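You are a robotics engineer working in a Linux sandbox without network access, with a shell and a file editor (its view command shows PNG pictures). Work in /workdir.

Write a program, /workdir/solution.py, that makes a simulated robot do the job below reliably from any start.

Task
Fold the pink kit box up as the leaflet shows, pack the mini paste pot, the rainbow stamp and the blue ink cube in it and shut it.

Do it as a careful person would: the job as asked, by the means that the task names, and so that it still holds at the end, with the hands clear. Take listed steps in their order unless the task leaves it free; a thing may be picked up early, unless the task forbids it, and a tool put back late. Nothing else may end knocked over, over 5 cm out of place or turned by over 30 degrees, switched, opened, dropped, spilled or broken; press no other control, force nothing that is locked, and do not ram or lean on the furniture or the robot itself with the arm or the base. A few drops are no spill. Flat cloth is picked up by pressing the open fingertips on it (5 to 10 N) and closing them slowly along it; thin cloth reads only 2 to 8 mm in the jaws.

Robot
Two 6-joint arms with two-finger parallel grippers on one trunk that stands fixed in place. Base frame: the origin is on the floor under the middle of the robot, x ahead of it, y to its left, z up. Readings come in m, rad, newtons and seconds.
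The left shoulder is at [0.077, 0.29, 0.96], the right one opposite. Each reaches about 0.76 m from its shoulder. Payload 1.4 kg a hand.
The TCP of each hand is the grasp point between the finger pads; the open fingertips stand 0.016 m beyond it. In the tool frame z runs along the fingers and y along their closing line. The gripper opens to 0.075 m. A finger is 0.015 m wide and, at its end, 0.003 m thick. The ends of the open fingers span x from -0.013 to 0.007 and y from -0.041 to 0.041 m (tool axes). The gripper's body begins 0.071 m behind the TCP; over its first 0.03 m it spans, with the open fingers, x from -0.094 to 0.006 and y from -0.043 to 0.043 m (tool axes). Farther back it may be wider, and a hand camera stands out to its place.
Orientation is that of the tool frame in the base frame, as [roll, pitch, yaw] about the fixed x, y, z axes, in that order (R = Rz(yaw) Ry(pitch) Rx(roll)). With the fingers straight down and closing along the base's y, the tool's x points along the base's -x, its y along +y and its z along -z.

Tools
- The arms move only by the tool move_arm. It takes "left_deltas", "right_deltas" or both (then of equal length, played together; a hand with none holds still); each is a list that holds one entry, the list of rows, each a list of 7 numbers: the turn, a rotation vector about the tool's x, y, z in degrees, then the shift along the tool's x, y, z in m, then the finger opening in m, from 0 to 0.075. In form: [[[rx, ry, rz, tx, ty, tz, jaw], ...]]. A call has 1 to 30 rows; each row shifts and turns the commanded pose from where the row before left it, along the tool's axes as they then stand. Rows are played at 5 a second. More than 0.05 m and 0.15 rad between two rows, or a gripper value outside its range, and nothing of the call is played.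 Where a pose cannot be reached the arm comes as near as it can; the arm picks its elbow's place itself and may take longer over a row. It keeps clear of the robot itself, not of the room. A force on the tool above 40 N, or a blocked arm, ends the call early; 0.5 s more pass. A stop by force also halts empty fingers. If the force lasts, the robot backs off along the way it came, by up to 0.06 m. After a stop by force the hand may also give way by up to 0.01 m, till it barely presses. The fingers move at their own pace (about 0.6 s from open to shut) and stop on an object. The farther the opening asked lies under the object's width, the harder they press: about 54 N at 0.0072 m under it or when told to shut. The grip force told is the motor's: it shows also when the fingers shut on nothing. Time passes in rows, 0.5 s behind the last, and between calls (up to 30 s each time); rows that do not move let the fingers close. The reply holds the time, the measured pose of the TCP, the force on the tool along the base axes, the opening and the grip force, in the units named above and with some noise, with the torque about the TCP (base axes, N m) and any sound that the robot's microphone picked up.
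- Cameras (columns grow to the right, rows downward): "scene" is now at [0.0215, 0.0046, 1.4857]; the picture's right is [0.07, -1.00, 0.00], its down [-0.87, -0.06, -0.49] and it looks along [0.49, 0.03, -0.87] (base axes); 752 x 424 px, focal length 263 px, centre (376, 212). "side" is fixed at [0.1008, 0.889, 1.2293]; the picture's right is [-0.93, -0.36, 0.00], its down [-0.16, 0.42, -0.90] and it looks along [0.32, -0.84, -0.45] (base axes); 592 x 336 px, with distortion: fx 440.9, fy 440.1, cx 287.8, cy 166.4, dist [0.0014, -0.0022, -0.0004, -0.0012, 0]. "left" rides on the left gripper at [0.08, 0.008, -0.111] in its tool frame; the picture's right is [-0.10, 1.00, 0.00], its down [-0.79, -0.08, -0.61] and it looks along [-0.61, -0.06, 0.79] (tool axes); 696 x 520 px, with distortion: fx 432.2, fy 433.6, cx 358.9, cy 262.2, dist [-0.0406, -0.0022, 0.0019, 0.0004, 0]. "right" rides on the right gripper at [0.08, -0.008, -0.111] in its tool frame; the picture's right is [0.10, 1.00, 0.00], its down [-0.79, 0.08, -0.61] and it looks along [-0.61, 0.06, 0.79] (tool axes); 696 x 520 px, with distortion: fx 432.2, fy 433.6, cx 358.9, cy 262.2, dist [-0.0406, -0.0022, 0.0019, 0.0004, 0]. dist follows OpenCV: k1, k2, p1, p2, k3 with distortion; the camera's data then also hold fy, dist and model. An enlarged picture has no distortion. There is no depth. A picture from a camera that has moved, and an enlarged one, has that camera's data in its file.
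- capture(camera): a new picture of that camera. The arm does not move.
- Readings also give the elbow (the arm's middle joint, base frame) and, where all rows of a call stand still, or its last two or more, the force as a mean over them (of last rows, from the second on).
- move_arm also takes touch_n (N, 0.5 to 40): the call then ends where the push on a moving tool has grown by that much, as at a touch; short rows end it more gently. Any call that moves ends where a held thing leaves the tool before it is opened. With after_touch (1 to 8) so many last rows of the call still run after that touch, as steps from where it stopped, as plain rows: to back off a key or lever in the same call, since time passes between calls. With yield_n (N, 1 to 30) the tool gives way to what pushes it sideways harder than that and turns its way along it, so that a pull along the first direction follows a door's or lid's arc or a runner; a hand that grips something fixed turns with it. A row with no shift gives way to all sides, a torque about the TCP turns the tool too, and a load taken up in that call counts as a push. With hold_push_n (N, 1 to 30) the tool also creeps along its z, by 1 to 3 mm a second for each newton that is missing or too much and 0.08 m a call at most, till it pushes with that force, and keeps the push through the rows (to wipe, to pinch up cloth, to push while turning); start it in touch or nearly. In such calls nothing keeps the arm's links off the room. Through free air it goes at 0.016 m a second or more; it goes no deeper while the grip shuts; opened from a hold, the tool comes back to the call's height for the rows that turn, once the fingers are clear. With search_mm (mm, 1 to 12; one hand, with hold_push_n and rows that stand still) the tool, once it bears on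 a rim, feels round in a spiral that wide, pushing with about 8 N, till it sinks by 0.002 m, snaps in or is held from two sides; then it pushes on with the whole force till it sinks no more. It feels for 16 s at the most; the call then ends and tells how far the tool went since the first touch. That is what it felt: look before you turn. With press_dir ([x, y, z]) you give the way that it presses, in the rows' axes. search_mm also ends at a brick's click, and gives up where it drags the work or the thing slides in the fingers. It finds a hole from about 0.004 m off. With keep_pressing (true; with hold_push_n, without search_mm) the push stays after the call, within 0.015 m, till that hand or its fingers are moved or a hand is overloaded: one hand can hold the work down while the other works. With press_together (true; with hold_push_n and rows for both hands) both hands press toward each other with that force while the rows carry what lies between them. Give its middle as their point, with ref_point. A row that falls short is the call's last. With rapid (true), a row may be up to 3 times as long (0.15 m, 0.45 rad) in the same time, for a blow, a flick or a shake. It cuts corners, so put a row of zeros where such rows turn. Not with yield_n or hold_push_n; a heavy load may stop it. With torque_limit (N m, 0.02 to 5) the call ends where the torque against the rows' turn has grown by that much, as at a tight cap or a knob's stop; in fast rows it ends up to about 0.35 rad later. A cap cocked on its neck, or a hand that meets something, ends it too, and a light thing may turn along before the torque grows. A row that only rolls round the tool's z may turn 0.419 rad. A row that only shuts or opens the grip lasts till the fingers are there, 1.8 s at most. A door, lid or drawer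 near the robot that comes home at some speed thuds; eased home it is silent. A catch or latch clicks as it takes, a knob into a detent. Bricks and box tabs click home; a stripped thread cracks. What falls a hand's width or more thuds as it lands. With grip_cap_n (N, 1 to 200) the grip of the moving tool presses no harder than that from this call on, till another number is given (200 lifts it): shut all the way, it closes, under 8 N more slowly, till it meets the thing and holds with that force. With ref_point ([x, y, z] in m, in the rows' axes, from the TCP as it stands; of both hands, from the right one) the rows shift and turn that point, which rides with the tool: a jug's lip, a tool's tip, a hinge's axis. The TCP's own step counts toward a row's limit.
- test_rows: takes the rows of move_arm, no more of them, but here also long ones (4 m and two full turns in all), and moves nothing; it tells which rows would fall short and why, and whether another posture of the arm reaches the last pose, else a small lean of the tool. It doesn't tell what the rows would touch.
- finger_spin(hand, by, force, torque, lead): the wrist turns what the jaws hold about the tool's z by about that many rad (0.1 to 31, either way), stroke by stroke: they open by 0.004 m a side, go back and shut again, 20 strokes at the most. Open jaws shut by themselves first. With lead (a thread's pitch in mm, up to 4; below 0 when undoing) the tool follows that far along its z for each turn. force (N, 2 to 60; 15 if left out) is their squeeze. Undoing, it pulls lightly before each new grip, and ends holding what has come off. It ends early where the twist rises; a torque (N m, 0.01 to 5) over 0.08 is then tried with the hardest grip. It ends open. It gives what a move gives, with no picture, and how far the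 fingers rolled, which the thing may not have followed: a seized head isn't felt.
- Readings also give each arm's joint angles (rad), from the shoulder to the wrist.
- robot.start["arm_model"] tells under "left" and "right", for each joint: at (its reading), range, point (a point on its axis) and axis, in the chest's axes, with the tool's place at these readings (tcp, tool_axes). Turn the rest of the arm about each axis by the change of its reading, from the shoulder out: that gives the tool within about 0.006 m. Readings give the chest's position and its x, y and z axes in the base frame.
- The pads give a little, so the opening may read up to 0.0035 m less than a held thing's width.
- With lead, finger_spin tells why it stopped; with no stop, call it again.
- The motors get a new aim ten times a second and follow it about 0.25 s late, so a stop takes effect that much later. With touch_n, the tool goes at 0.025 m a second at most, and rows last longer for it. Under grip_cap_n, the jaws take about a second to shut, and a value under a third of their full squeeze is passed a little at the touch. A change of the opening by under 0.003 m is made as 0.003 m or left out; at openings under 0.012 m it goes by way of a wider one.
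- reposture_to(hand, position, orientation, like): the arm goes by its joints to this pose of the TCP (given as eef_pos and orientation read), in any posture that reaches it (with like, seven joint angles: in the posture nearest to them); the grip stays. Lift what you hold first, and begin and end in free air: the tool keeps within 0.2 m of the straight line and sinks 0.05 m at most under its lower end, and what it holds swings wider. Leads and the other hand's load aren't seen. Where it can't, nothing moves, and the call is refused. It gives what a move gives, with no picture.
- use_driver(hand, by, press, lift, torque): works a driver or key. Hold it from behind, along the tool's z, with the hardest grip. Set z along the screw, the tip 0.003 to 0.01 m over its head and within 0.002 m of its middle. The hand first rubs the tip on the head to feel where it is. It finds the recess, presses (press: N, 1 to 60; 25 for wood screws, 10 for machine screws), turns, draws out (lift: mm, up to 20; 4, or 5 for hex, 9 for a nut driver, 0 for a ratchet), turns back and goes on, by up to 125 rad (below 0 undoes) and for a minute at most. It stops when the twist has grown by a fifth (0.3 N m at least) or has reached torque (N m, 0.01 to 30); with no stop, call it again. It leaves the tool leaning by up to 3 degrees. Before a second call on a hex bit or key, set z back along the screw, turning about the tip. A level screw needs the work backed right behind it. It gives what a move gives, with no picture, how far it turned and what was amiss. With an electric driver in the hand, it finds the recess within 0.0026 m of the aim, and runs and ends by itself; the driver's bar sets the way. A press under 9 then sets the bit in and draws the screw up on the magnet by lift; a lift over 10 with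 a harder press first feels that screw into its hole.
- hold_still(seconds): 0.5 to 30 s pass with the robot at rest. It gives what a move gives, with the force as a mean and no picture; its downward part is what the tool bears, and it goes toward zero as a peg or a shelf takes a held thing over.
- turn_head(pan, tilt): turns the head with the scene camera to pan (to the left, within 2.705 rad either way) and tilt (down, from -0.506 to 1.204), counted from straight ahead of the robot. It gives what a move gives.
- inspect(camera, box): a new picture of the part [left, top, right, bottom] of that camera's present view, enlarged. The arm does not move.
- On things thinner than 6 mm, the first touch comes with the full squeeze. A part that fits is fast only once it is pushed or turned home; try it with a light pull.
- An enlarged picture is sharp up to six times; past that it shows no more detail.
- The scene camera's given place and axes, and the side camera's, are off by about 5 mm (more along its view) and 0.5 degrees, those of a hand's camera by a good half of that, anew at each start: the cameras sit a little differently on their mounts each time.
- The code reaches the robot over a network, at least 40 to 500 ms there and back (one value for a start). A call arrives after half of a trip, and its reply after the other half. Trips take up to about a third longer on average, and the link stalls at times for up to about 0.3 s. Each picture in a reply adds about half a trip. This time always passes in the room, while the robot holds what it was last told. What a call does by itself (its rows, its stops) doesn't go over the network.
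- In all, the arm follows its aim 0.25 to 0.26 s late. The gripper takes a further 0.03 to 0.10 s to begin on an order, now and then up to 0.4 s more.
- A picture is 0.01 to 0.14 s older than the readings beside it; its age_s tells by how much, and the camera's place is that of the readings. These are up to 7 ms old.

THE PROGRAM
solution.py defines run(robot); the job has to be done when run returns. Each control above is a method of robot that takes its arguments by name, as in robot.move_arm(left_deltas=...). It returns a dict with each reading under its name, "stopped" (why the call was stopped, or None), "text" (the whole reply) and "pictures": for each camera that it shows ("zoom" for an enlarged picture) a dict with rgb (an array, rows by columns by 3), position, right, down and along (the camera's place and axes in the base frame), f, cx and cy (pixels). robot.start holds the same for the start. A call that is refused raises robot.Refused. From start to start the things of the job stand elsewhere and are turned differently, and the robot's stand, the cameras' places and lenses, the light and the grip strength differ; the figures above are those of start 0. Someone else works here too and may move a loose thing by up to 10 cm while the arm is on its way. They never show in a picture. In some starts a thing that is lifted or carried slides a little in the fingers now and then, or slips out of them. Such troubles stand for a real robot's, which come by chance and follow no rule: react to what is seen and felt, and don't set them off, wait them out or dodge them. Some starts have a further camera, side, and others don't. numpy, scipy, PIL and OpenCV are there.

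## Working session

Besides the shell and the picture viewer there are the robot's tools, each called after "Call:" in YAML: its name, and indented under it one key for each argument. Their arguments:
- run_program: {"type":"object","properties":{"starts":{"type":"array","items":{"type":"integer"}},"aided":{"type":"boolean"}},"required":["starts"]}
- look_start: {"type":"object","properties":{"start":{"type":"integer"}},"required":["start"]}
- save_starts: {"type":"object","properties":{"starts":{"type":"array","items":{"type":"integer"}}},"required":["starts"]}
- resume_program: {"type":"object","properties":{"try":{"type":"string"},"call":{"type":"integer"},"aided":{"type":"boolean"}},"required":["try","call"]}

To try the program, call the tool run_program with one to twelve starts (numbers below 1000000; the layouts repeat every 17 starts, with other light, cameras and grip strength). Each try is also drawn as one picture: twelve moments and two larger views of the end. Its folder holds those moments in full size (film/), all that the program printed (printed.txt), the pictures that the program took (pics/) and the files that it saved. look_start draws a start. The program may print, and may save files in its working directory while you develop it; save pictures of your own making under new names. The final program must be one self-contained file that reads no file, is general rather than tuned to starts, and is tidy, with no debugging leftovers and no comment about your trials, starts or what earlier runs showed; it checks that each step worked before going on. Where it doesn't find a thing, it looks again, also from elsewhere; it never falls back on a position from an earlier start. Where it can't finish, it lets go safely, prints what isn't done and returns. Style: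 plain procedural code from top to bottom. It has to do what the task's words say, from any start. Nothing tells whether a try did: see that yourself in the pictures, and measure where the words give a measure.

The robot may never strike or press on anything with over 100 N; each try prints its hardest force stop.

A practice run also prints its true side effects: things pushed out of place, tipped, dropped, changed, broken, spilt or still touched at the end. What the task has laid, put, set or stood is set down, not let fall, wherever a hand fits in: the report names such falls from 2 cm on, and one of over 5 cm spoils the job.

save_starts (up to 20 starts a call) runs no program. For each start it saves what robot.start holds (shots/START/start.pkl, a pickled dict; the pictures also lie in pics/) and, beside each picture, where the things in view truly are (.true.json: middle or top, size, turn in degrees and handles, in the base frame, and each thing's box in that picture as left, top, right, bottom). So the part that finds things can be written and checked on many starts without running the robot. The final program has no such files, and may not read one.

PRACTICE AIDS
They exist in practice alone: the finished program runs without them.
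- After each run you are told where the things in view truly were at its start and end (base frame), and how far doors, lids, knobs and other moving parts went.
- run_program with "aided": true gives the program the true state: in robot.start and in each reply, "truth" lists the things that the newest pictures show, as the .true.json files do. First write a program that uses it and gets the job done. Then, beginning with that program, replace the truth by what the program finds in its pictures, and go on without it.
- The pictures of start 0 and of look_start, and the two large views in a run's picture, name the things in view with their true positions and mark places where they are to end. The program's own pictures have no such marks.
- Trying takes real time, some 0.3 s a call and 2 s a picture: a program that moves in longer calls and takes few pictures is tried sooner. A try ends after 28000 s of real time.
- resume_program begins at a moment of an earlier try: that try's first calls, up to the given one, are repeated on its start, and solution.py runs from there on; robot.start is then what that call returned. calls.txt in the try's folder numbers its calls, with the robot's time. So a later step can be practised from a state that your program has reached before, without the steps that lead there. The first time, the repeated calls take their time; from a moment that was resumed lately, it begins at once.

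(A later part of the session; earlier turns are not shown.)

```bash
cd /workdir; for l in 11 16; do echo "== $l"; grep gauge data/log_j$l.txt; sed -n '/== fold the right lid wing/,$p' data/log_j$l.txt | cut -c1-175 | head -48; done
```

```text
== 11
gauge [-0.8 -0.7 -1.6] board [-1.5  4.1 -0. ] 0.49 [ 0.6  0.   0.6  5.3 -0.5  1.2] [-0.2  0.3 -0.   0.3 -1.3  2.3]
== fold the right lid wing
hold front wall right 0.25
LOOK 470 r  B 1/0.3>2/0.1 
  held 479 0 0 0 g5.6 
LOOK 482 l H B 5/2.4>2/0.2 rbe 100>96(100) 
  shown 482 2 0 -3 g5.6 fw=90 wt=87 iw=94 ls=90 lfe=90 lbe=88 rs=89 rfe=90 rbe=100 B 2/0
ANCHOR left [ 0.1 -0.3  1.8 -1.8 -0.4  0.5]
[ 0.2 -0.3  0.3 -0.5 -0.2  0.1]
LOOK 488 l H B 2/1.1>3/1.9 l -6>-6(-2) 
  held 497 0 0 0 g1.0 
  turned 500 2 -2 6 g1.4 fw=90 wt=87 iw=94 l=16 flap=-21 ls=90 lfe=90 rs=89 rfe=90 rlw=159 B 4/1
LOOK 513 lr  B 10/4.9>1/0.2 
OK fold the right lid wing 513 fw=90 wt=90 iw=90 bw=18 flap=-9 ls=90 lfe=90 lbe=88 rs=90 rfe=90 rbe=100 rlw=95 1029s
== fold the left lid wing
hold front wall right 0.0
LOOK 517 r  B 8/0.1>1/0.0 
  held 522 0 0 0 g5.6 
LOOK 525 l H B 4/1.4>4/1.2 bw 17>-14(-36) BAD
  shown 525 0 -3 -2 g5.6 fw=90 wt=87 iw=94 bw=-36 ls=90 lfe=90 lbe=87 rs=89 rfe=90 rbe=100 B 4/1
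ends [ 0.1967 -0.0651] 33
Trouble: the left hand finds no free way
go twist grasp travel free_way
LOOK 534 lr  B 3/0.7>2/0.8 bw -14>0(-3) 
== fold the left lid wing
hold front wall right 0.304
ANCHOR right [-0.2  1.9 -2.2  1.3  0.2  0.2]
[-0.1  1.1 -1.   1.   0.4  0.3]
LOOK 539 r  B 2/0.8>2/0.7 bw 0>1(-3) 
  held 545 0 0 0 g5.6 
LOOK 548 l H B 5/1.9>2/0.5 rbe 99>93(100) BAD
  shown 548 1 -2 -3 g5.6 fw=90 wt=86 iw=95 flap=-8 ls=90 lfe=90 lbe=87 rs=89 rfe=90 rbe=100 B 2/1
Trouble: left hand out of reach, approached as far as the arm can: row 1 (row 1: the arm would meet the robot's body; short by 0.009 m and 0.07 rad)
go twist grasp travel swing run_joints send play
ANCHOR left [ 1.1 -2.3  0.8 -1.9  2.8  0.2]
[ 0.4 -0.6  0.8 -0.6  0.6  0.2]
LOOK 563 lr  B 3/0.7>2/0.6 bw -9>0(-3) 
== fold the left lid wing
hold front wall right 0.237
LOOK 567 r  B 2/0.6>2/0.6 bw 0>1(-3) 
  held 581 0 0 0 g5.6 
LOOK 584 l H B 3/1.6>2/0.4 lbe 87>84(87) 
  shown 584 2 0 -2 g5.6 fw=90 wt=85 iw=96 flap=-7 ls=90 lfe=90 lbe=87 rs=89 rfe=90 rbe=100 B 1/0
Trouble: left hand out of reach, approached as far as the arm can: row 1 (row 1: the arm would meet the robot's body; short by 0.01 m and 0.07 rad)
go twist grasp travel swing run_joints send play
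ANCHOR left [ 0.6 -2.3  0.7 -1.9  2.9 -0.5]
[ 0.4 -0.6  0.7 -0.5  0.7 -0.3]
LOOK 599 lr  B 3/0.9>2/0.8 bw -16>1(-3) l 0>-0(4) 
== fold the left lid wing
== 16
gauge [ 0.9 -1.4  1. ] board [-1.   4.8  0. ] -0.16 [ 0.6 -0.  -0.1  0.2  3.7 -3.1] [ 1.6 -0.7  0.3 -3.7 -1.1  5.6]
== fold the right lid wing
hold front wall right 0.24
LOOK 459 r  B 1/0.7>1/0.7 rbe 97>93(97) 
  held 471 0 0 0 g5.7 
LOOK 474 l H B 2/1.1>2/0.5 
  shown 474 -1 0 -1 g5.5 fw=90 wt=88 iw=93 ls=89 lfe=90 lbe=88 rs=89 rfe=90 rbe=96 B 2/1
LOOK 479 l H B 3/0.5>3/1.1 
  held 485 0 0 0 g1.1 
  turned 488 3 -1 5 g1.1 fw=90 wt=88 iw=92 l=19 flap=-21 ls=89 lfe=90 rs=89 rfe=90 rlw=160 B 3/4
LOOK 501 lr  B 1/0.6>2/0.4 
OK fold the right lid wing 501 fw=90 wt=90 iw=90 bw=28 l=6 flap=-7 ls=90 lfe=90 lbe=88 rs=90 rfe=90 rbe=97 rlw=95 1023s
== fold the left lid wing
hold front wall right 0.24
LOOK 505 r  B 2/0.5>2/0.4 
  held 514 0 0 0 g5.5 
LOOK 517 l H B 4/0.7>1/0.5 bw 27>13(21) BAD
  shown 517 -2 -2 -2 g5.5 fw=90 wt=88 iw=93 bw=21 ls=89 lfe=90 lbe=89 rs=89 rfe=90 rbe=96 B 1/0
Trouble: left hand out of reach, approached as far as the arm can: row 1 (row 1: the arm would meet the robot's body; short by 0.015 m and 0.07 rad)
go twist grasp travel swing run_joints send play
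LOOK 533 lr  B 4/0.7>10/0.0 [-4, -8, 0][0, 0, 0] l -3>10(6) flap -7>-19(-70) llw 0>25(0) BAD
== fold the left lid wing
hold front wall right 0.335
LOOK 537 r  B 13/0.1>2/0.1 flap -19>-19(-70) lbe 81>81(89) rbe 81>84(96) BAD
  held 541 0 0 0 g5.5 
LOOK 544 l H B 2/0.5>1/0.1 bw 13>3(20) lbe 81>81(88) rbe 84>84(96) BAD
  shown 544 -1 -1 -1 g5.5 fw=90 wt=88 iw=92 bw=20 ls=89 lfe=90 lbe=88 rs=89 rfe=90 rbe=96 B 1/0
Trouble: left hand out of reach, approached as far as the arm can: row 28 (row 28: the arm can't take that pose from this posture; short by 0.004 m and 0.035 rad)
go twist grasp travel swing run_joints send play
ANCHOR left [-2.   0.4 -1.5  0.7 -0.4 -0.4]
[-0.5  0.3 -0.4  0.5 -0.5 -0.2]
LOOK 557 lr  B 1/0.6>1/0.2 flap -20>-45(-70) llw 24>6(0) BAD
== fold the left lid wing
hold front wall right 0.279
ANCHOR right [-0.   1.2 -1.9  1.   0.5  0.3]
[ 0.1  1.1 -1.   0.9  0.5  0.3]
LOOK 562 r  B 1/0.2>3/0.0 flap -45>-45(-70) BAD
  held 570 0 0 0 g5.5 
LOOK 573 l H B 5/0.6>2/1.2 bw 22>2(20) BAD
  shown 573 0 -4 -1 g5.5 fw=90 wt=88 iw=93 bw=20 ls=89 lfe=90 lbe=88 rs=89 rfe=90 rbe=95 B 2/1
Trouble: left hand out of reach, approached as far as the arm can: row 1 (row 1: the arm would meet the robot's body; short by 0.006 m and 0.052 rad)
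go twist grasp travel swing run_joints send play
LOOK 587 lr  B 5/0.8>3/0.1 flap -45>-52(-70) llw 5>5(0) BAD
== fold the left lid wing
hold front wall right 0.483
LOOK 591 r  B 3/0.1>3/0.4 flap -52>-52(-70) BAD
  held 600 0 0 0 g5.7 
LOOK 603 l H B 6/1.2>2/1.0 bw 21>3(21) BAD
  shown 603 1 -3 0 g5.5 fw=90 wt=87 iw=93 bw=21 ls=89 lfe=90 lbe=88 rs=89 rfe=90 rbe=95 B 3/1
```

```bash
cd /workdir; ls; ls dev; wc -l dev/*.py; cat mk.sh; cat dev/fresh.txt
```

```text
__pycache__
alltruth.py
data
dev
dev_ctx11
dev_ctx12
dev_ctx13
dev_ctx3
dev_ctx6
dev_ctx7
geo.py
keep
lg.sh
mk.sh
off.sh
pics
rp.sh
runs
shots
solution.py
start0
state
v.sh
__pycache__
act.py
all.txt
base0.py
cal.py
cal0.py
cam.py
core.py
ctl.py
dbg.py
dumps.py
ed.py
expo.py
fitcol.py
fresh.txt
geo.py
head.py
job1.py
job2.py
job3.py
job4.py
job5.py
kin.py
kk.txt
kv.txt
lint.py
main.py
map.txt
plot.py
replay.txt
see.py
shoehorn_body.txt
shots.py
te.txt
things.py
tidy.py
tip.txt
tk.txt
tp.txt
tr.txt
tt.txt
vis0.py
vt.py
   170 dev/act.py
    39 dev/base0.py
    27 dev/cal.py
    60 dev/cal0.py
    22 dev/cam.py
   125 dev/core.py
   144 dev/ctl.py
   109 dev/dbg.py
     5 dev/dumps.py
     8 dev/ed.py
    17 dev/expo.py
    41 dev/fitcol.py
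   173 dev/geo.py
    27 dev/head.py
   184 dev/job1.py
    69 dev/job2.py
    83 dev/job3.py
    56 dev/job4.py
    93 dev/job5.py
    28 dev/kin.py
    13 dev/lint.py
     5 dev/main.py
    15 dev/plot.py
   160 dev/see.py
     8 dev/shots.py
   117 dev/things.py
   122 dev/tidy.py
    58 dev/vis0.py
    28 dev/vt.py
  2006 total
#!/bin/bash
# usage: mk.sh [outfile] < body
o=${1:-solution.py}
(cd dev; cat core.py ctl.py geo.py see.py cal.py things.py act.py job?.py dbg.py; cat) > $o; python3 -m py_compile $o
def run(robot):
    guard(lambda: (begin(robot, 'j', reps=['shut', 'open', 'pressed', 'shown', 'turned', 'borne', 'off']), do_job(steps())))
```

```bash
cd /workdir; cat dev/job4.py
```

```text
# ---- the lid ---------------------------------------------------------------------------------
def tray_at(yaw, pitch=0):
    """The tray's pose while the lid is worked on: on the board before the robot, or tipped onto its front edge."""
    p = np.array([0.38, 0.03, 0]); p += S['board'][:3, 0] * max(0, -0.095 - tf(inv(S['board']), p)[0]); B = poses(turns(Z, yaw) @ turns(X, pitch), p)
    return moved(B, (S['board'][2, 3] + 0.003 * (pitch > 0) - tf(B, DOTS['floor'] - CARD / 2 * Z)[:, 2].min()) * Z)
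# the pinch (along the crease, from it, slant, which way round); the way and the end (tray's yaw, back wall, lid, the panel itself); seconds to wait
TWISTS = {'right lid wing': ((-0.062, 0.038, 90, 1), [(25, 87, 0, 20), (25, 65, 15, 90), (28, 47, 28, 166)], (27, 28, 12, 93), 8),
          'left lid wing': ((0.059, 0.039, -78, 0), [(25, 48, 14, 75), (25, 53, 14, 166)], (25, 26, 8, 93), 8),
          'flap': ((0.007, 0.029, 30, 1), [(15, 30, 8, 70), (5, 25, 8, 115)], (5, 22, 8, 60), 2)}
def twist(name):
    """The right hand tips the tray so that the left one can pinch a wing or the flap, and turn it well past its place."""
    (along, depth, slant, flip), way, kept, seconds = TWISTS[name]; now = dict(S['ang']); pinch = pinches(name, [along], [depth], [slant])[0][flip]
    at = lambda yaw, back, lid, deg: state(tray_at(yaw), {'back wall': back, 'lid': lid, name: deg})
    way = [at(*w) for w in way if w[3] > now[name] or w[3] == 20]; pitch = np.clip((15 if now[name] > 60 else 29) + 0.3 * (22 - now['back wall']), 10, 35)
    lift = lambda: [state(B) for B in (moved(S['B'], 0.004 * Z), moved(tray_at(25), 0.004 * Z), tray_at(25, pitch))]
    hold('front wall', lift() + way[-1:], ['right']); rest('left'); follow(lift()); unsure('back wall', 'lid'); look('left'); rep('right', 'shown')
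    grasp('left', name, panel(name) @ pinch, 0.04); unsure('flap')
    if now[name] > 60: way = way[-1:]
    elif now['back wall'] < 10: way = [at(25, 35, 0, S['ang'][name])] + way
    follow(way); rep('left', 'turned'); dwell(seconds); follow([at(*kept)]); del S['held']['left']; grip('left', 0.02); line(left=backed(aim('left'), 0.045))
    S['ang'].update({'back wall': 22, 'lid': 7})
def poke_motions(states, depth):
    """Motions in which shut fingers, at a steady lean, stay against the lid's outer face `depth` from its crease; their cost, and the way they push."""
    at, out, axis = crease('lid'); F = panel_path('lid', states); n = F[:, :3, 2]; R, lean = stances(61); s, k = grid([-0.02, 0, 0.02], range(len(R))); k = k.astype(int); R, lean = R[k], lean[k]
    P = tf(F, (at + depth[:, None] * out + s[:, None, None] * axis)[:, :, None])[:, :, 0]; facing = R[:, :, 2] @ n.T; off = 0.0043 + 0.03 * np.maximum(0, 0.3 - facing)
    cost = lean / 60 + 8 * np.abs(s) + 3 * np.maximum(0, 0.7 - facing[:, -1]) + 6 * np.maximum(0, -0.1 - facing[:, 0]) + 2 * np.abs(R[:, :, 0] @ S['B'][:3, 1])
    return poses(R[:, None], P - off[..., None] * n, BALL), cost, n
def tuck_motions():
    """Motions in which the side of a shut finger takes the flap's tip round without slipping, and then stands on the front wall."""
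    states = [state(ang={'flap': t}) for t in np.linspace(S['ang']['flap'], 106, 6)]; tip = tf(panel_path('flap', states), [0, 0.3422, CARD / 2]); B = S['B']
    lean, slant, flip = grid([14, 20], [-20, -10, 0, 10, 20], [0, 180]); R = B[:3, :3] @ turns(X, lean) @ turns(Y, slant) @ turns(Z, flip) @ DOWN
    G = poses(R[:, None], tip[None], np.c_[0 * lean + 0.001, 0.0045 * np.sign(R[:, :, 1] @ B[:3, 1]), 0 * lean + 0.003][:, None]); end = poses(R, tf(B, [0, -0.0765, 0.0605]), BALL)
    G = np.concatenate([moved(G[:, :1], 0.02 * Z - 0.025 * B[:3, 1]), moved(G[:, :1], -0.012 * B[:3, 1]), G, end[:, None]], 1)
    return G, np.abs(slant) / 20 + lean / 40, [cloud()] * 2 + [cloud(['flap'], *s) for s in states + states[-1:]]
def shut_lid():
    """The left fingertip brings the lid up and over, the right one guides the flap in, and the left one presses the lid home."""
    at = lambda back, lid: state(ang={'back wall': back, 'lid': lid}); b, l = S['ang']['back wall'], S['ang']['lid']; was = S['B']
    states = [at(b + (90 - b) * t, l + (24 - l) * t) for t in np.linspace(0, 1, 7)] + [at(90, t) for t in (30, 36, 42, 48, 55, 62, 67, 72, 76, 80, 85, 90)]
    G, cost, n = poke_motions(states, np.interp(range(len(states)), [6, 12], [0.142, 0.115])); some = [0, 3, 6, 10, 12, 18]; start = backed(moved(G[:, :1], -0.012 * n[0]), 0.05)
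    i = choose('shut the lid', 'left', np.concatenate([start, G[:, some]], 1), 0, cost, [cloud()] + [cloud(['lid'], *states[j]) for j in some], 0.001, []); G, start = G[i], start[i, 0]
    grips, cost = wall_grips('front wall'); P, near = hold_motions('front wall', states[6:7], grips)
    P = P[choose('hold the tray', 'right', P, 0.012, cost, near, 0.002, swept('left', G[some[:3]], 0)), 1]
    grasp('right', 'front wall', P); follow([state()], {'right': -10 * Z}); travel('left', start, 0); look_again('lid', 'left'); D = S['B'] @ inv(was); G = D @ G
    line(left=backed(D @ start, -0.05))
    for a, b in ((0, 4), (4, 7)): line(left=list(G[a:b]), step=0.012, push={'left': n[b - 1]})
    S['ang'].update({'back wall': 90, 'lid': 24}); rep('left', 'rise'); let_go('right'); rest('right')
    for a, b, push in ((7, 9, 1.5), (9, 11, 1.5), (11, 13, 0.8)):
        line(left=list(G[a:b]), step=0.008, push={'left': push * n[b]}); rep('left', 'fall')
        if np.linalg.norm(miss('left')) > 0.012: raise Trouble('the lid jams')
    S['ang']['lid'] = 62; was = S['B']; look('right'); Q, cost, near = tuck_motions(); i = choose('tuck the flap in', 'right', Q, 0, cost, near, 0.001)
    travel('right', Q[i, 0], 0); look_again('flap', 'right'); Q = tuck_motions()[0][i]; G = S['B'] @ inv(was) @ G; y = S['B'][:3, 1]; line(right=Q[1]); settle('right', 0.0015)
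    for k, push in ((2, 0.5), (4, 1.5), (6, 2.5)): line(right=list(Q[k:k + 2]), step=0.004, push={'right': push * y}); rep('right', 'flap')
    line(left=list(G[13:15]), right=[between(Q[7], Q[8], 0.5), Q[8]], step=0.004, push={'right': 2.5 * y, 'left': -2 * Z}); rep('right', 'end'); bear('right', 2.5 * y, y)
    line(left=list(G[15:17]), step=0.003, push={'left': -4 * Z}); rep('left', 'in'); line(right=moved(aim('right'), 0.01 * Z - 0.03 * y), step=0.005)
    line(left=list(G[17:]), step=0.003, push={'left': -5 * Z}); press('left', -12 * Z, 3); rep('left', 'pressed'); dwell(3)
    press('left'); line(left=moved(G[-1], 0.05 * Z), step=0.005); S['ang'].update({'lid': 92, 'flap': 88})
```

```bash
cd /workdir; cat dev/act.py
```

```text
# ---- moves -----------------------------------------------------------------------------
REST = {'left': poses(turns(Z, -65) @ turns(Y, -20) @ DOWN, np.array([0.25, 0.44, 0.95])), 'right': poses(turns(Z, 45) @ turns(Y, -28) @ DOWN, np.array([0.31, -0.27, 0.98]))}
BALL = np.array([0.001, 0, 0.0125])  # the middle of the shut fingers' end
def posture(h, G):
    return ik(S['arm'][h], G, postures(h, G))
def clearance(h, Q, jaw, near, rival, shy=0, least=-1):
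    """How freely the arm stands at each of the joint angles Q; it stops short once some are under `least`."""
    G = fk(S['arm'][h], Q); balls = arm_balls(h, G, jaw); fixed = np.minimum(room_gap(h, G, balls, shy), balls[:, TIPS, 2].min(1) - S['board'][2, 3] - 0.004)
    if (fixed < least).any(): return fixed
    clear, away = gaps(G, balls, jaw, near, rival).T
    return np.minimum.reduce([fixed + np.maximum(0, fixed - 0.003), clear, away / 2 - 0.007])
def detours(h, q, *around):
    """Free postures near the joint angles q."""
    a = S['arm'][h]; M = fk(a, q); R = M[:3, :3]; home = Y * np.sign(a['point'][0, 1])
    C = [poses(turn, M[:3, 3] + up * Z + aside * home - back * R[:, 2]) for aside, back in ((0, 0), (0, 0.05), (0.12, 0)) for up in (0, 0.05, 0.11, 0.18) for turn in (R, R @ Rv(rv(R.T @ DOWN) / 2))]
    Q = np.vstack([postures(h, np.array(C[2:] + [REST[h]])), q + np.random.default_rng(0).normal(size=(80, 6)) * [0.35, 0.3, 0.3, 0.3, 0.3, 0.4]]); Q = Q[margin(a, Q, 'safe') > 0.07]
    return list(Q[clearance(h, Q, *around) > 0.015][:30])
def free_way(h, G, *around):
    """Joint angles that lead through free air to the pose G, by way of other postures where something stands between."""
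    a = S['arm'][h]
    nodes = [a['aim'], posture(h, G)]; ends = clearance(h, np.array(nodes), *around); known = {}
    def price(i, j):
        if (i, j) not in known:
            Q = joint_path([nodes[i], nodes[j]], 0.04); own = (ends - 0.002 + 0.02 * np.maximum(0, cdist(Q, nodes[:2], 'chebyshev') - 0.2)).min(1); least = np.minimum(0.003, own)
            clear = clearance(h, Q, *around, least); known[i, j] = 200 * max(0, (np.minimum(0.02, own) - clear).max()) if (clear >= least).all() else np.inf
        return known[i, j]
    way, score = [0, 1], price(0, 1)
    if score > 0:
        nodes += detours(h, nodes[0], *around); n = len(nodes); nodes += detours(h, nodes[1], *around); far = cdist(*[np.array(nodes) * [2, 2, 2, 1, 1, 0.5]] * 2, 'chebyshev') + 0.1; score += far[0, 1]
        ways = [[0, i, 1] for i in range(2, len(nodes))] + [[0, i, j, 1] for i in range(2, n) for j in range(n, len(nodes))]
        for w in sorted(ways, key=lambda w: far[w[:-1], w[1:]].sum()):
            total = far[w[:-1], w[1:]].sum()
            for i, j in [(w[0], w[1]), (w[-2], w[-1]), (w[1], w[2])][:len(w) - 1]:
                if total < score: total += price(i, j)
            if total < score: way, score = w, total
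    if score == np.inf: note('ends', ends, len(nodes)); raise Trouble('the %s hand finds no free way' % h)
    return [nodes[i] for i in way[1:]]
def travel(h, G, jaw=None):
    """Swing to the pose G; if the robot finds the way too near its body, take a wider one."""
    a = S['arm'][h]; jaw = a['jaw'] if jaw is None else jaw; around = max(jaw, gap(h) * (jaw == a['jaw'])), cloud(), rival_of(h)
    for shy in (0, 0.012, 0.025):
        way = free_way(h, G, *around, shy)
        if jaw < a['jaw'] - 0.003: grip(h, jaw)
        try: return swing(h, way, jaw)
        except Trouble as trouble:
            if 'body' not in str(trouble) or shy > 0.02: raise
def leave(h):
    """Draw a hand away from the box along the freest straight line."""
    A = aim(h); jaw = S['arm'][h]['jaw']; near = cloud(); a, b, d = grid([-0.8, -0.4, 0, 0.4, 0.8], [-0.8, -0.4, 0, 0.4, 0.8], [0.05, 0.08])
    way = np.c_[a, b, -np.ones(len(a))] @ A[:3, :3].T; way = unit(np.vstack([way, way + Z])) * np.r_[d, d][:, None]
    G = moved(A, way[:, None] * np.array([0.15, 0.3, 0.5, 0.75, 1])[:, None]); clear = hand_gap(G, jaw, near[np.linalg.norm(near - A[:3, 3], axis=1) < 0.25])
    cost = (np.maximum(0, [0.004, 0.006, 0.01, 0.015, 0.025] - clear) * [600, 400, 200, 100, 100]).sum(1) + np.where(way[:, 2] < 0, np.inf, 0) + 0.3 * np.tile(np.hypot(a, b), 2)
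    i, score = best(h, G[:, 2:], jaw, cost, near, -0.01)
    line(**{h: G[i if score < np.inf else (cost + 30 * np.maximum(0, 0.05 - room(h, G).min(1))).argmin(), -1]})
def resting_now(h):
    return np.abs(aim(h) - REST[h]).max() < 0.01
def rest(h):
    """Bring a hand to its place beside the work."""
    if not resting_now(h): travel(h, REST[h], 0.075 * (hand_gap(aim(h), 0.075, cloud()) > 0.01) or None)
def view_poses(h, target, far):
    """Poses from which a hand's camera sees a point past its fingers, and the way that it then looks."""
    R = stances(49)[0]; mount = S['arm'][h]['mount']; way = R @ unit(mount[:3, :3] @ [0, -0.25, 1])
    return poses(R, target - far * way, mount[:3, 3]), way
def view(h, target):
    """Look at a point from aslant with a hand's camera."""
    G, way = view_poses(h, target, 0.3); cost = 10 * np.abs(0.85 + way[:, 2]) + 0.2 * np.abs(postures(h, G) - S['arm'][h]['aim']).max(1)
    travel(h, G[choose('look', h, G[:, None], 0.075, cost, need=0.03)], 0.075)
    return look(h)
def look_again(name, h, most=0.02):
    """Look from close by; gives the shift that a plan for this panel or thing needs."""
    was = panel(name); seen = look(h); off = np.linalg.norm(tf(panel(name), DOTS[name]) - tf(was, DOTS[name]), axis=1).max()
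    if name in SIZES and name not in seen: lose(name); raise Trouble('the %s is not to be seen' % name)
    if off > most: raise Trouble('the %s lies %.0f mm from where it was expected' % (name, 1000 * off))
    return panel(name) @ inv(was)
def bear(h, push, way):
    """Add to a hand's push until its fingertip has truly come as far along `way` as it is aimed."""
    for _ in range(4):
        short = -miss(h) @ way
        if abs(short) < 0.001: break
        push = push + way * np.clip(200 * short + 0.5 * np.sign(short), -2, 2); press(h, push)
def press(h, push=(0, 0, 0), rows=2):
    """Push without moving, or stop pushing."""
    line(**{h: [aim(h)] * rows}, push={h: push})
# ---- holding the box down with shut fingers ---------------------------------------------------
def pin_spots(name, backing=None):
    """Poses in which shut fingers stand on a flat panel, and their cost; with `backing`, their shank touches that side's top edge."""
    R, lean = stances(49); at, out, along = crease(name); G = poses(R, at + (CARD / 2 + 0.003) * Z, BALL); steps = np.arange(-2, 3) * 0.025
    s, r, k = grid(np.arange(-4, 5) * 0.016, [0], range(len(R))) if backing else grid(steps, steps if name == 'floor' else [0.02, 0.028], range(len(R))); k = k.astype(int)
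    if backing:
        side = tf(fold(backing, min(86, S['ang'][backing] + 3)), DOTS[backing]); _, out, along = crease(backing)
        for _ in range(9): G = moved(G, hand_gap(G, 0, side)[:, None] * out)
    G = moved(G[k], s[:, None] * along + r[:, None] * out); cost = lean[k] / 40 + 6 * np.hypot(s, r)
    if backing: cost[hand_gap(G, 0, side[(side[:, 2] > 0.048) & (np.abs(side[:, 1]) < 0.072)]) > 0.0015] = np.inf
    return panel(name) @ G, cost
def pin_plan(h, spots, rival, near):
    """Where shut fingers best hold a panel down, clear of the other arm's coming motion."""
    G, cost = spots; away = nearest(tf(G, [-0.03, 0, -0.11]), rival[::3, :3])
    cost = cost + 25 * np.maximum(0, 0.17 - away) + np.where((on_board(tf(G, TIP)) > 0.012) & may_push(h, G, -18 * Z), 0, np.inf)
    G = np.stack([moved(G, 0.075 * Z), G], 1); i, score = best(h, G, 0, cost, near, rival=rival)
    return G[i], score
def with_pin(hands, G, jaw, cost, near, states=(), name='floor', backing=None):
    """The best of the motions G that leaves the other hand room to hold a panel: score, hand, index and the other hand's poses."""
    found = (np.inf, None, 0, None); body = tf(G[:, G.shape[1] // 2], [-0.044, 0, -0.15])[:, 1] - S['B'][1, 3]
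    spots = pin_spots(name, backing); around = [cloud([name]), np.vstack([cloud([name, backing], *s) for s in [state(), *states]])]
    for h in hands:
        across = np.maximum(0, 0.15 + body * (1 if h == 'right' else -1)); tried = set()
        for shy in (2, 12, 40):
            i, score = best(h, G, jaw, cost + shy * across, near, 0.002, [], 30); score -= shy * across[i]
            if score >= found[0] or i in tried: continue
            P, more = pin_plan(other(h), spots, swept(h, G[i], jaw), around); tried.add(i)
            if score + more < found[0]: found = (score + more, h, i, P)
    return found
def pin(h, G, force=16):
    """Set shut fingers down at G and press."""
    line(**{h: moved(G, 0.008 * Z)}, step=0.02); settle(h, 0.002); line(**{h: G}, step=0.004); press(h, -force * Z, 3)
def unpin(h):
    press(h, rows=3); line(**{h: moved(aim(h), 0.075 * Z)}, step=0.02)
# ---- holding the box by a panel -----------------------------------------------------------------
def pinches(name, along, depth, slant):
    """Grips on a panel's faces, in the flat frame: `along` its crease, `depth` from it, fingers at a slant; both ways round."""
    at, out, axis = crease(name); along, depth, slant, flip = grid(along, depth, slant, [0, 180]); R = turns(Z, slant) @ np.array([axis, Z, -out]).T @ turns(Z, flip)
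    return poses(R, at + along[:, None] * axis + depth[:, None] * out), along, slant
def wall_grips(name):
    """Grips over a wall's top edge, and their cost."""
    G, along, slant = pinches(name, np.arange(-0.06, 0.061, 0.015), [0.036], np.arange(-50, 51, 10))
    return moved(G, 0.0023 * Z * (name == 'front wall')), np.abs(slant) / 40 + 8 * np.abs(along)
def hold_motions(name, states, grips):
    """Motions that take a panel as it now is and bring it through the states, and the points that they have to keep clear of."""
    states = [state()] + states; G = panel_path(name, states) @ grips[:, None]
    return np.concatenate([backed(G[:, :1], 0.05), G], 1), [cloud(FRONT if name in FRONT else [name], *s) for s in states[:1] + states]
def can_follow(h, states):
    """Whether a hand can keep its present grip through these states of the box."""
    name, held = S['held'][h]; G, near = hold_motions(name, states, held[None])
    return best(h, G[:, 1:], 0.006, 0, near[1:], 0.001)[1] < 6
def took(h, name):
    """Note how a hand, as it truly stands, holds a panel."""
    a = S['arm'][h]; a.update(aim=a['q'], push=np.zeros(3))
    if gap(h) < 0.0005: S['held'].pop(h, None); raise Trouble('the %s hand holds nothing of the %s' % (h, name))
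    G = inv(panel(name)) @ aim(h); y = Z * np.sign(G[2, 1])
    S['held'][h] = (name, poses(Rv(np.cross(G[:3, 1], y)) @ G[:3, :3], np.r_[G[:2, 3], CARD / 2 + 0.0023 * (name == 'front wall')]))
def grasp(h, name, G, jaw=0.03):
    """Take a panel by its faces at G, as corrected by a look from close by."""
    travel(h, backed(G, 0.045), jaw); G = look_again(name, h) @ G
    line(**{h: backed(G, 0.032)}); settle(h, 0.0015); line(**{h: G}, step=0.007); settle(h, 0.0015); grip(h, 0, 200); took(h, name); rep(h, 'held')
def hold(wall, states, hands=H, y=None):
    """Have a wall in a grip that can bring the box through the states; a grip that will not do is changed."""
    for h in list(S['held']):
        if can_follow(h, states): return h
        let_go(h); rest(h); look(h)
    grips, cost = wall_grips(wall); G, near = hold_motions(wall, states, grips)
    if y is not None: cost = cost + 25 * np.abs(grips[:, 1, 3] - y)
    (i, score), h = min([(best(h, G, 0.012, cost, near, 0.002, []), h) for h in hands], key=lambda plan: plan[0][1]); note('hold', wall, h, score)
    if score == np.inf: raise Trouble('no hand finds a grip on the ' + wall)
    rest(other(h)); grasp(h, wall, G[i, 1])
    return h
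def follow(states, push={}):
    """Bring the box through the states with the hands that hold it."""
    ways = {h: [] for h in S['held']}
    for B, ang in states:
        n = int((max(abs(ang[k] - S['ang'][k]) for k in ang) + apart(B, S['B'])[1]) / 8) + 1
        steps = [(between(S['B'], B, t), {k: S['ang'][k] * (1 - t) + ang[k] * t for k in ang}) for t in np.arange(1, n + 1) / n]
        for h, (name, held) in S['held'].items(): ways[h] += list(panel_path(name, steps) @ held)
        S['B'], S['ang'] = B, dict(ang)
    line(step=0.012, turn=4, push=push, **ways)
    for h in ways:
        if gap(h) < 0.0005: raise Trouble('the %s has slipped out of the %s hand' % (S['held'].pop(h)[0], h))
def let_go(h):
    """Set the box down unless the other hand has it, open the fingers and draw back."""
    if len(S['held']) == 1 and lifted(): attempt(follow, [state(lying())])
    S['held'].pop(h, None); press(h); grip(h, 0.024); leave(h)
```

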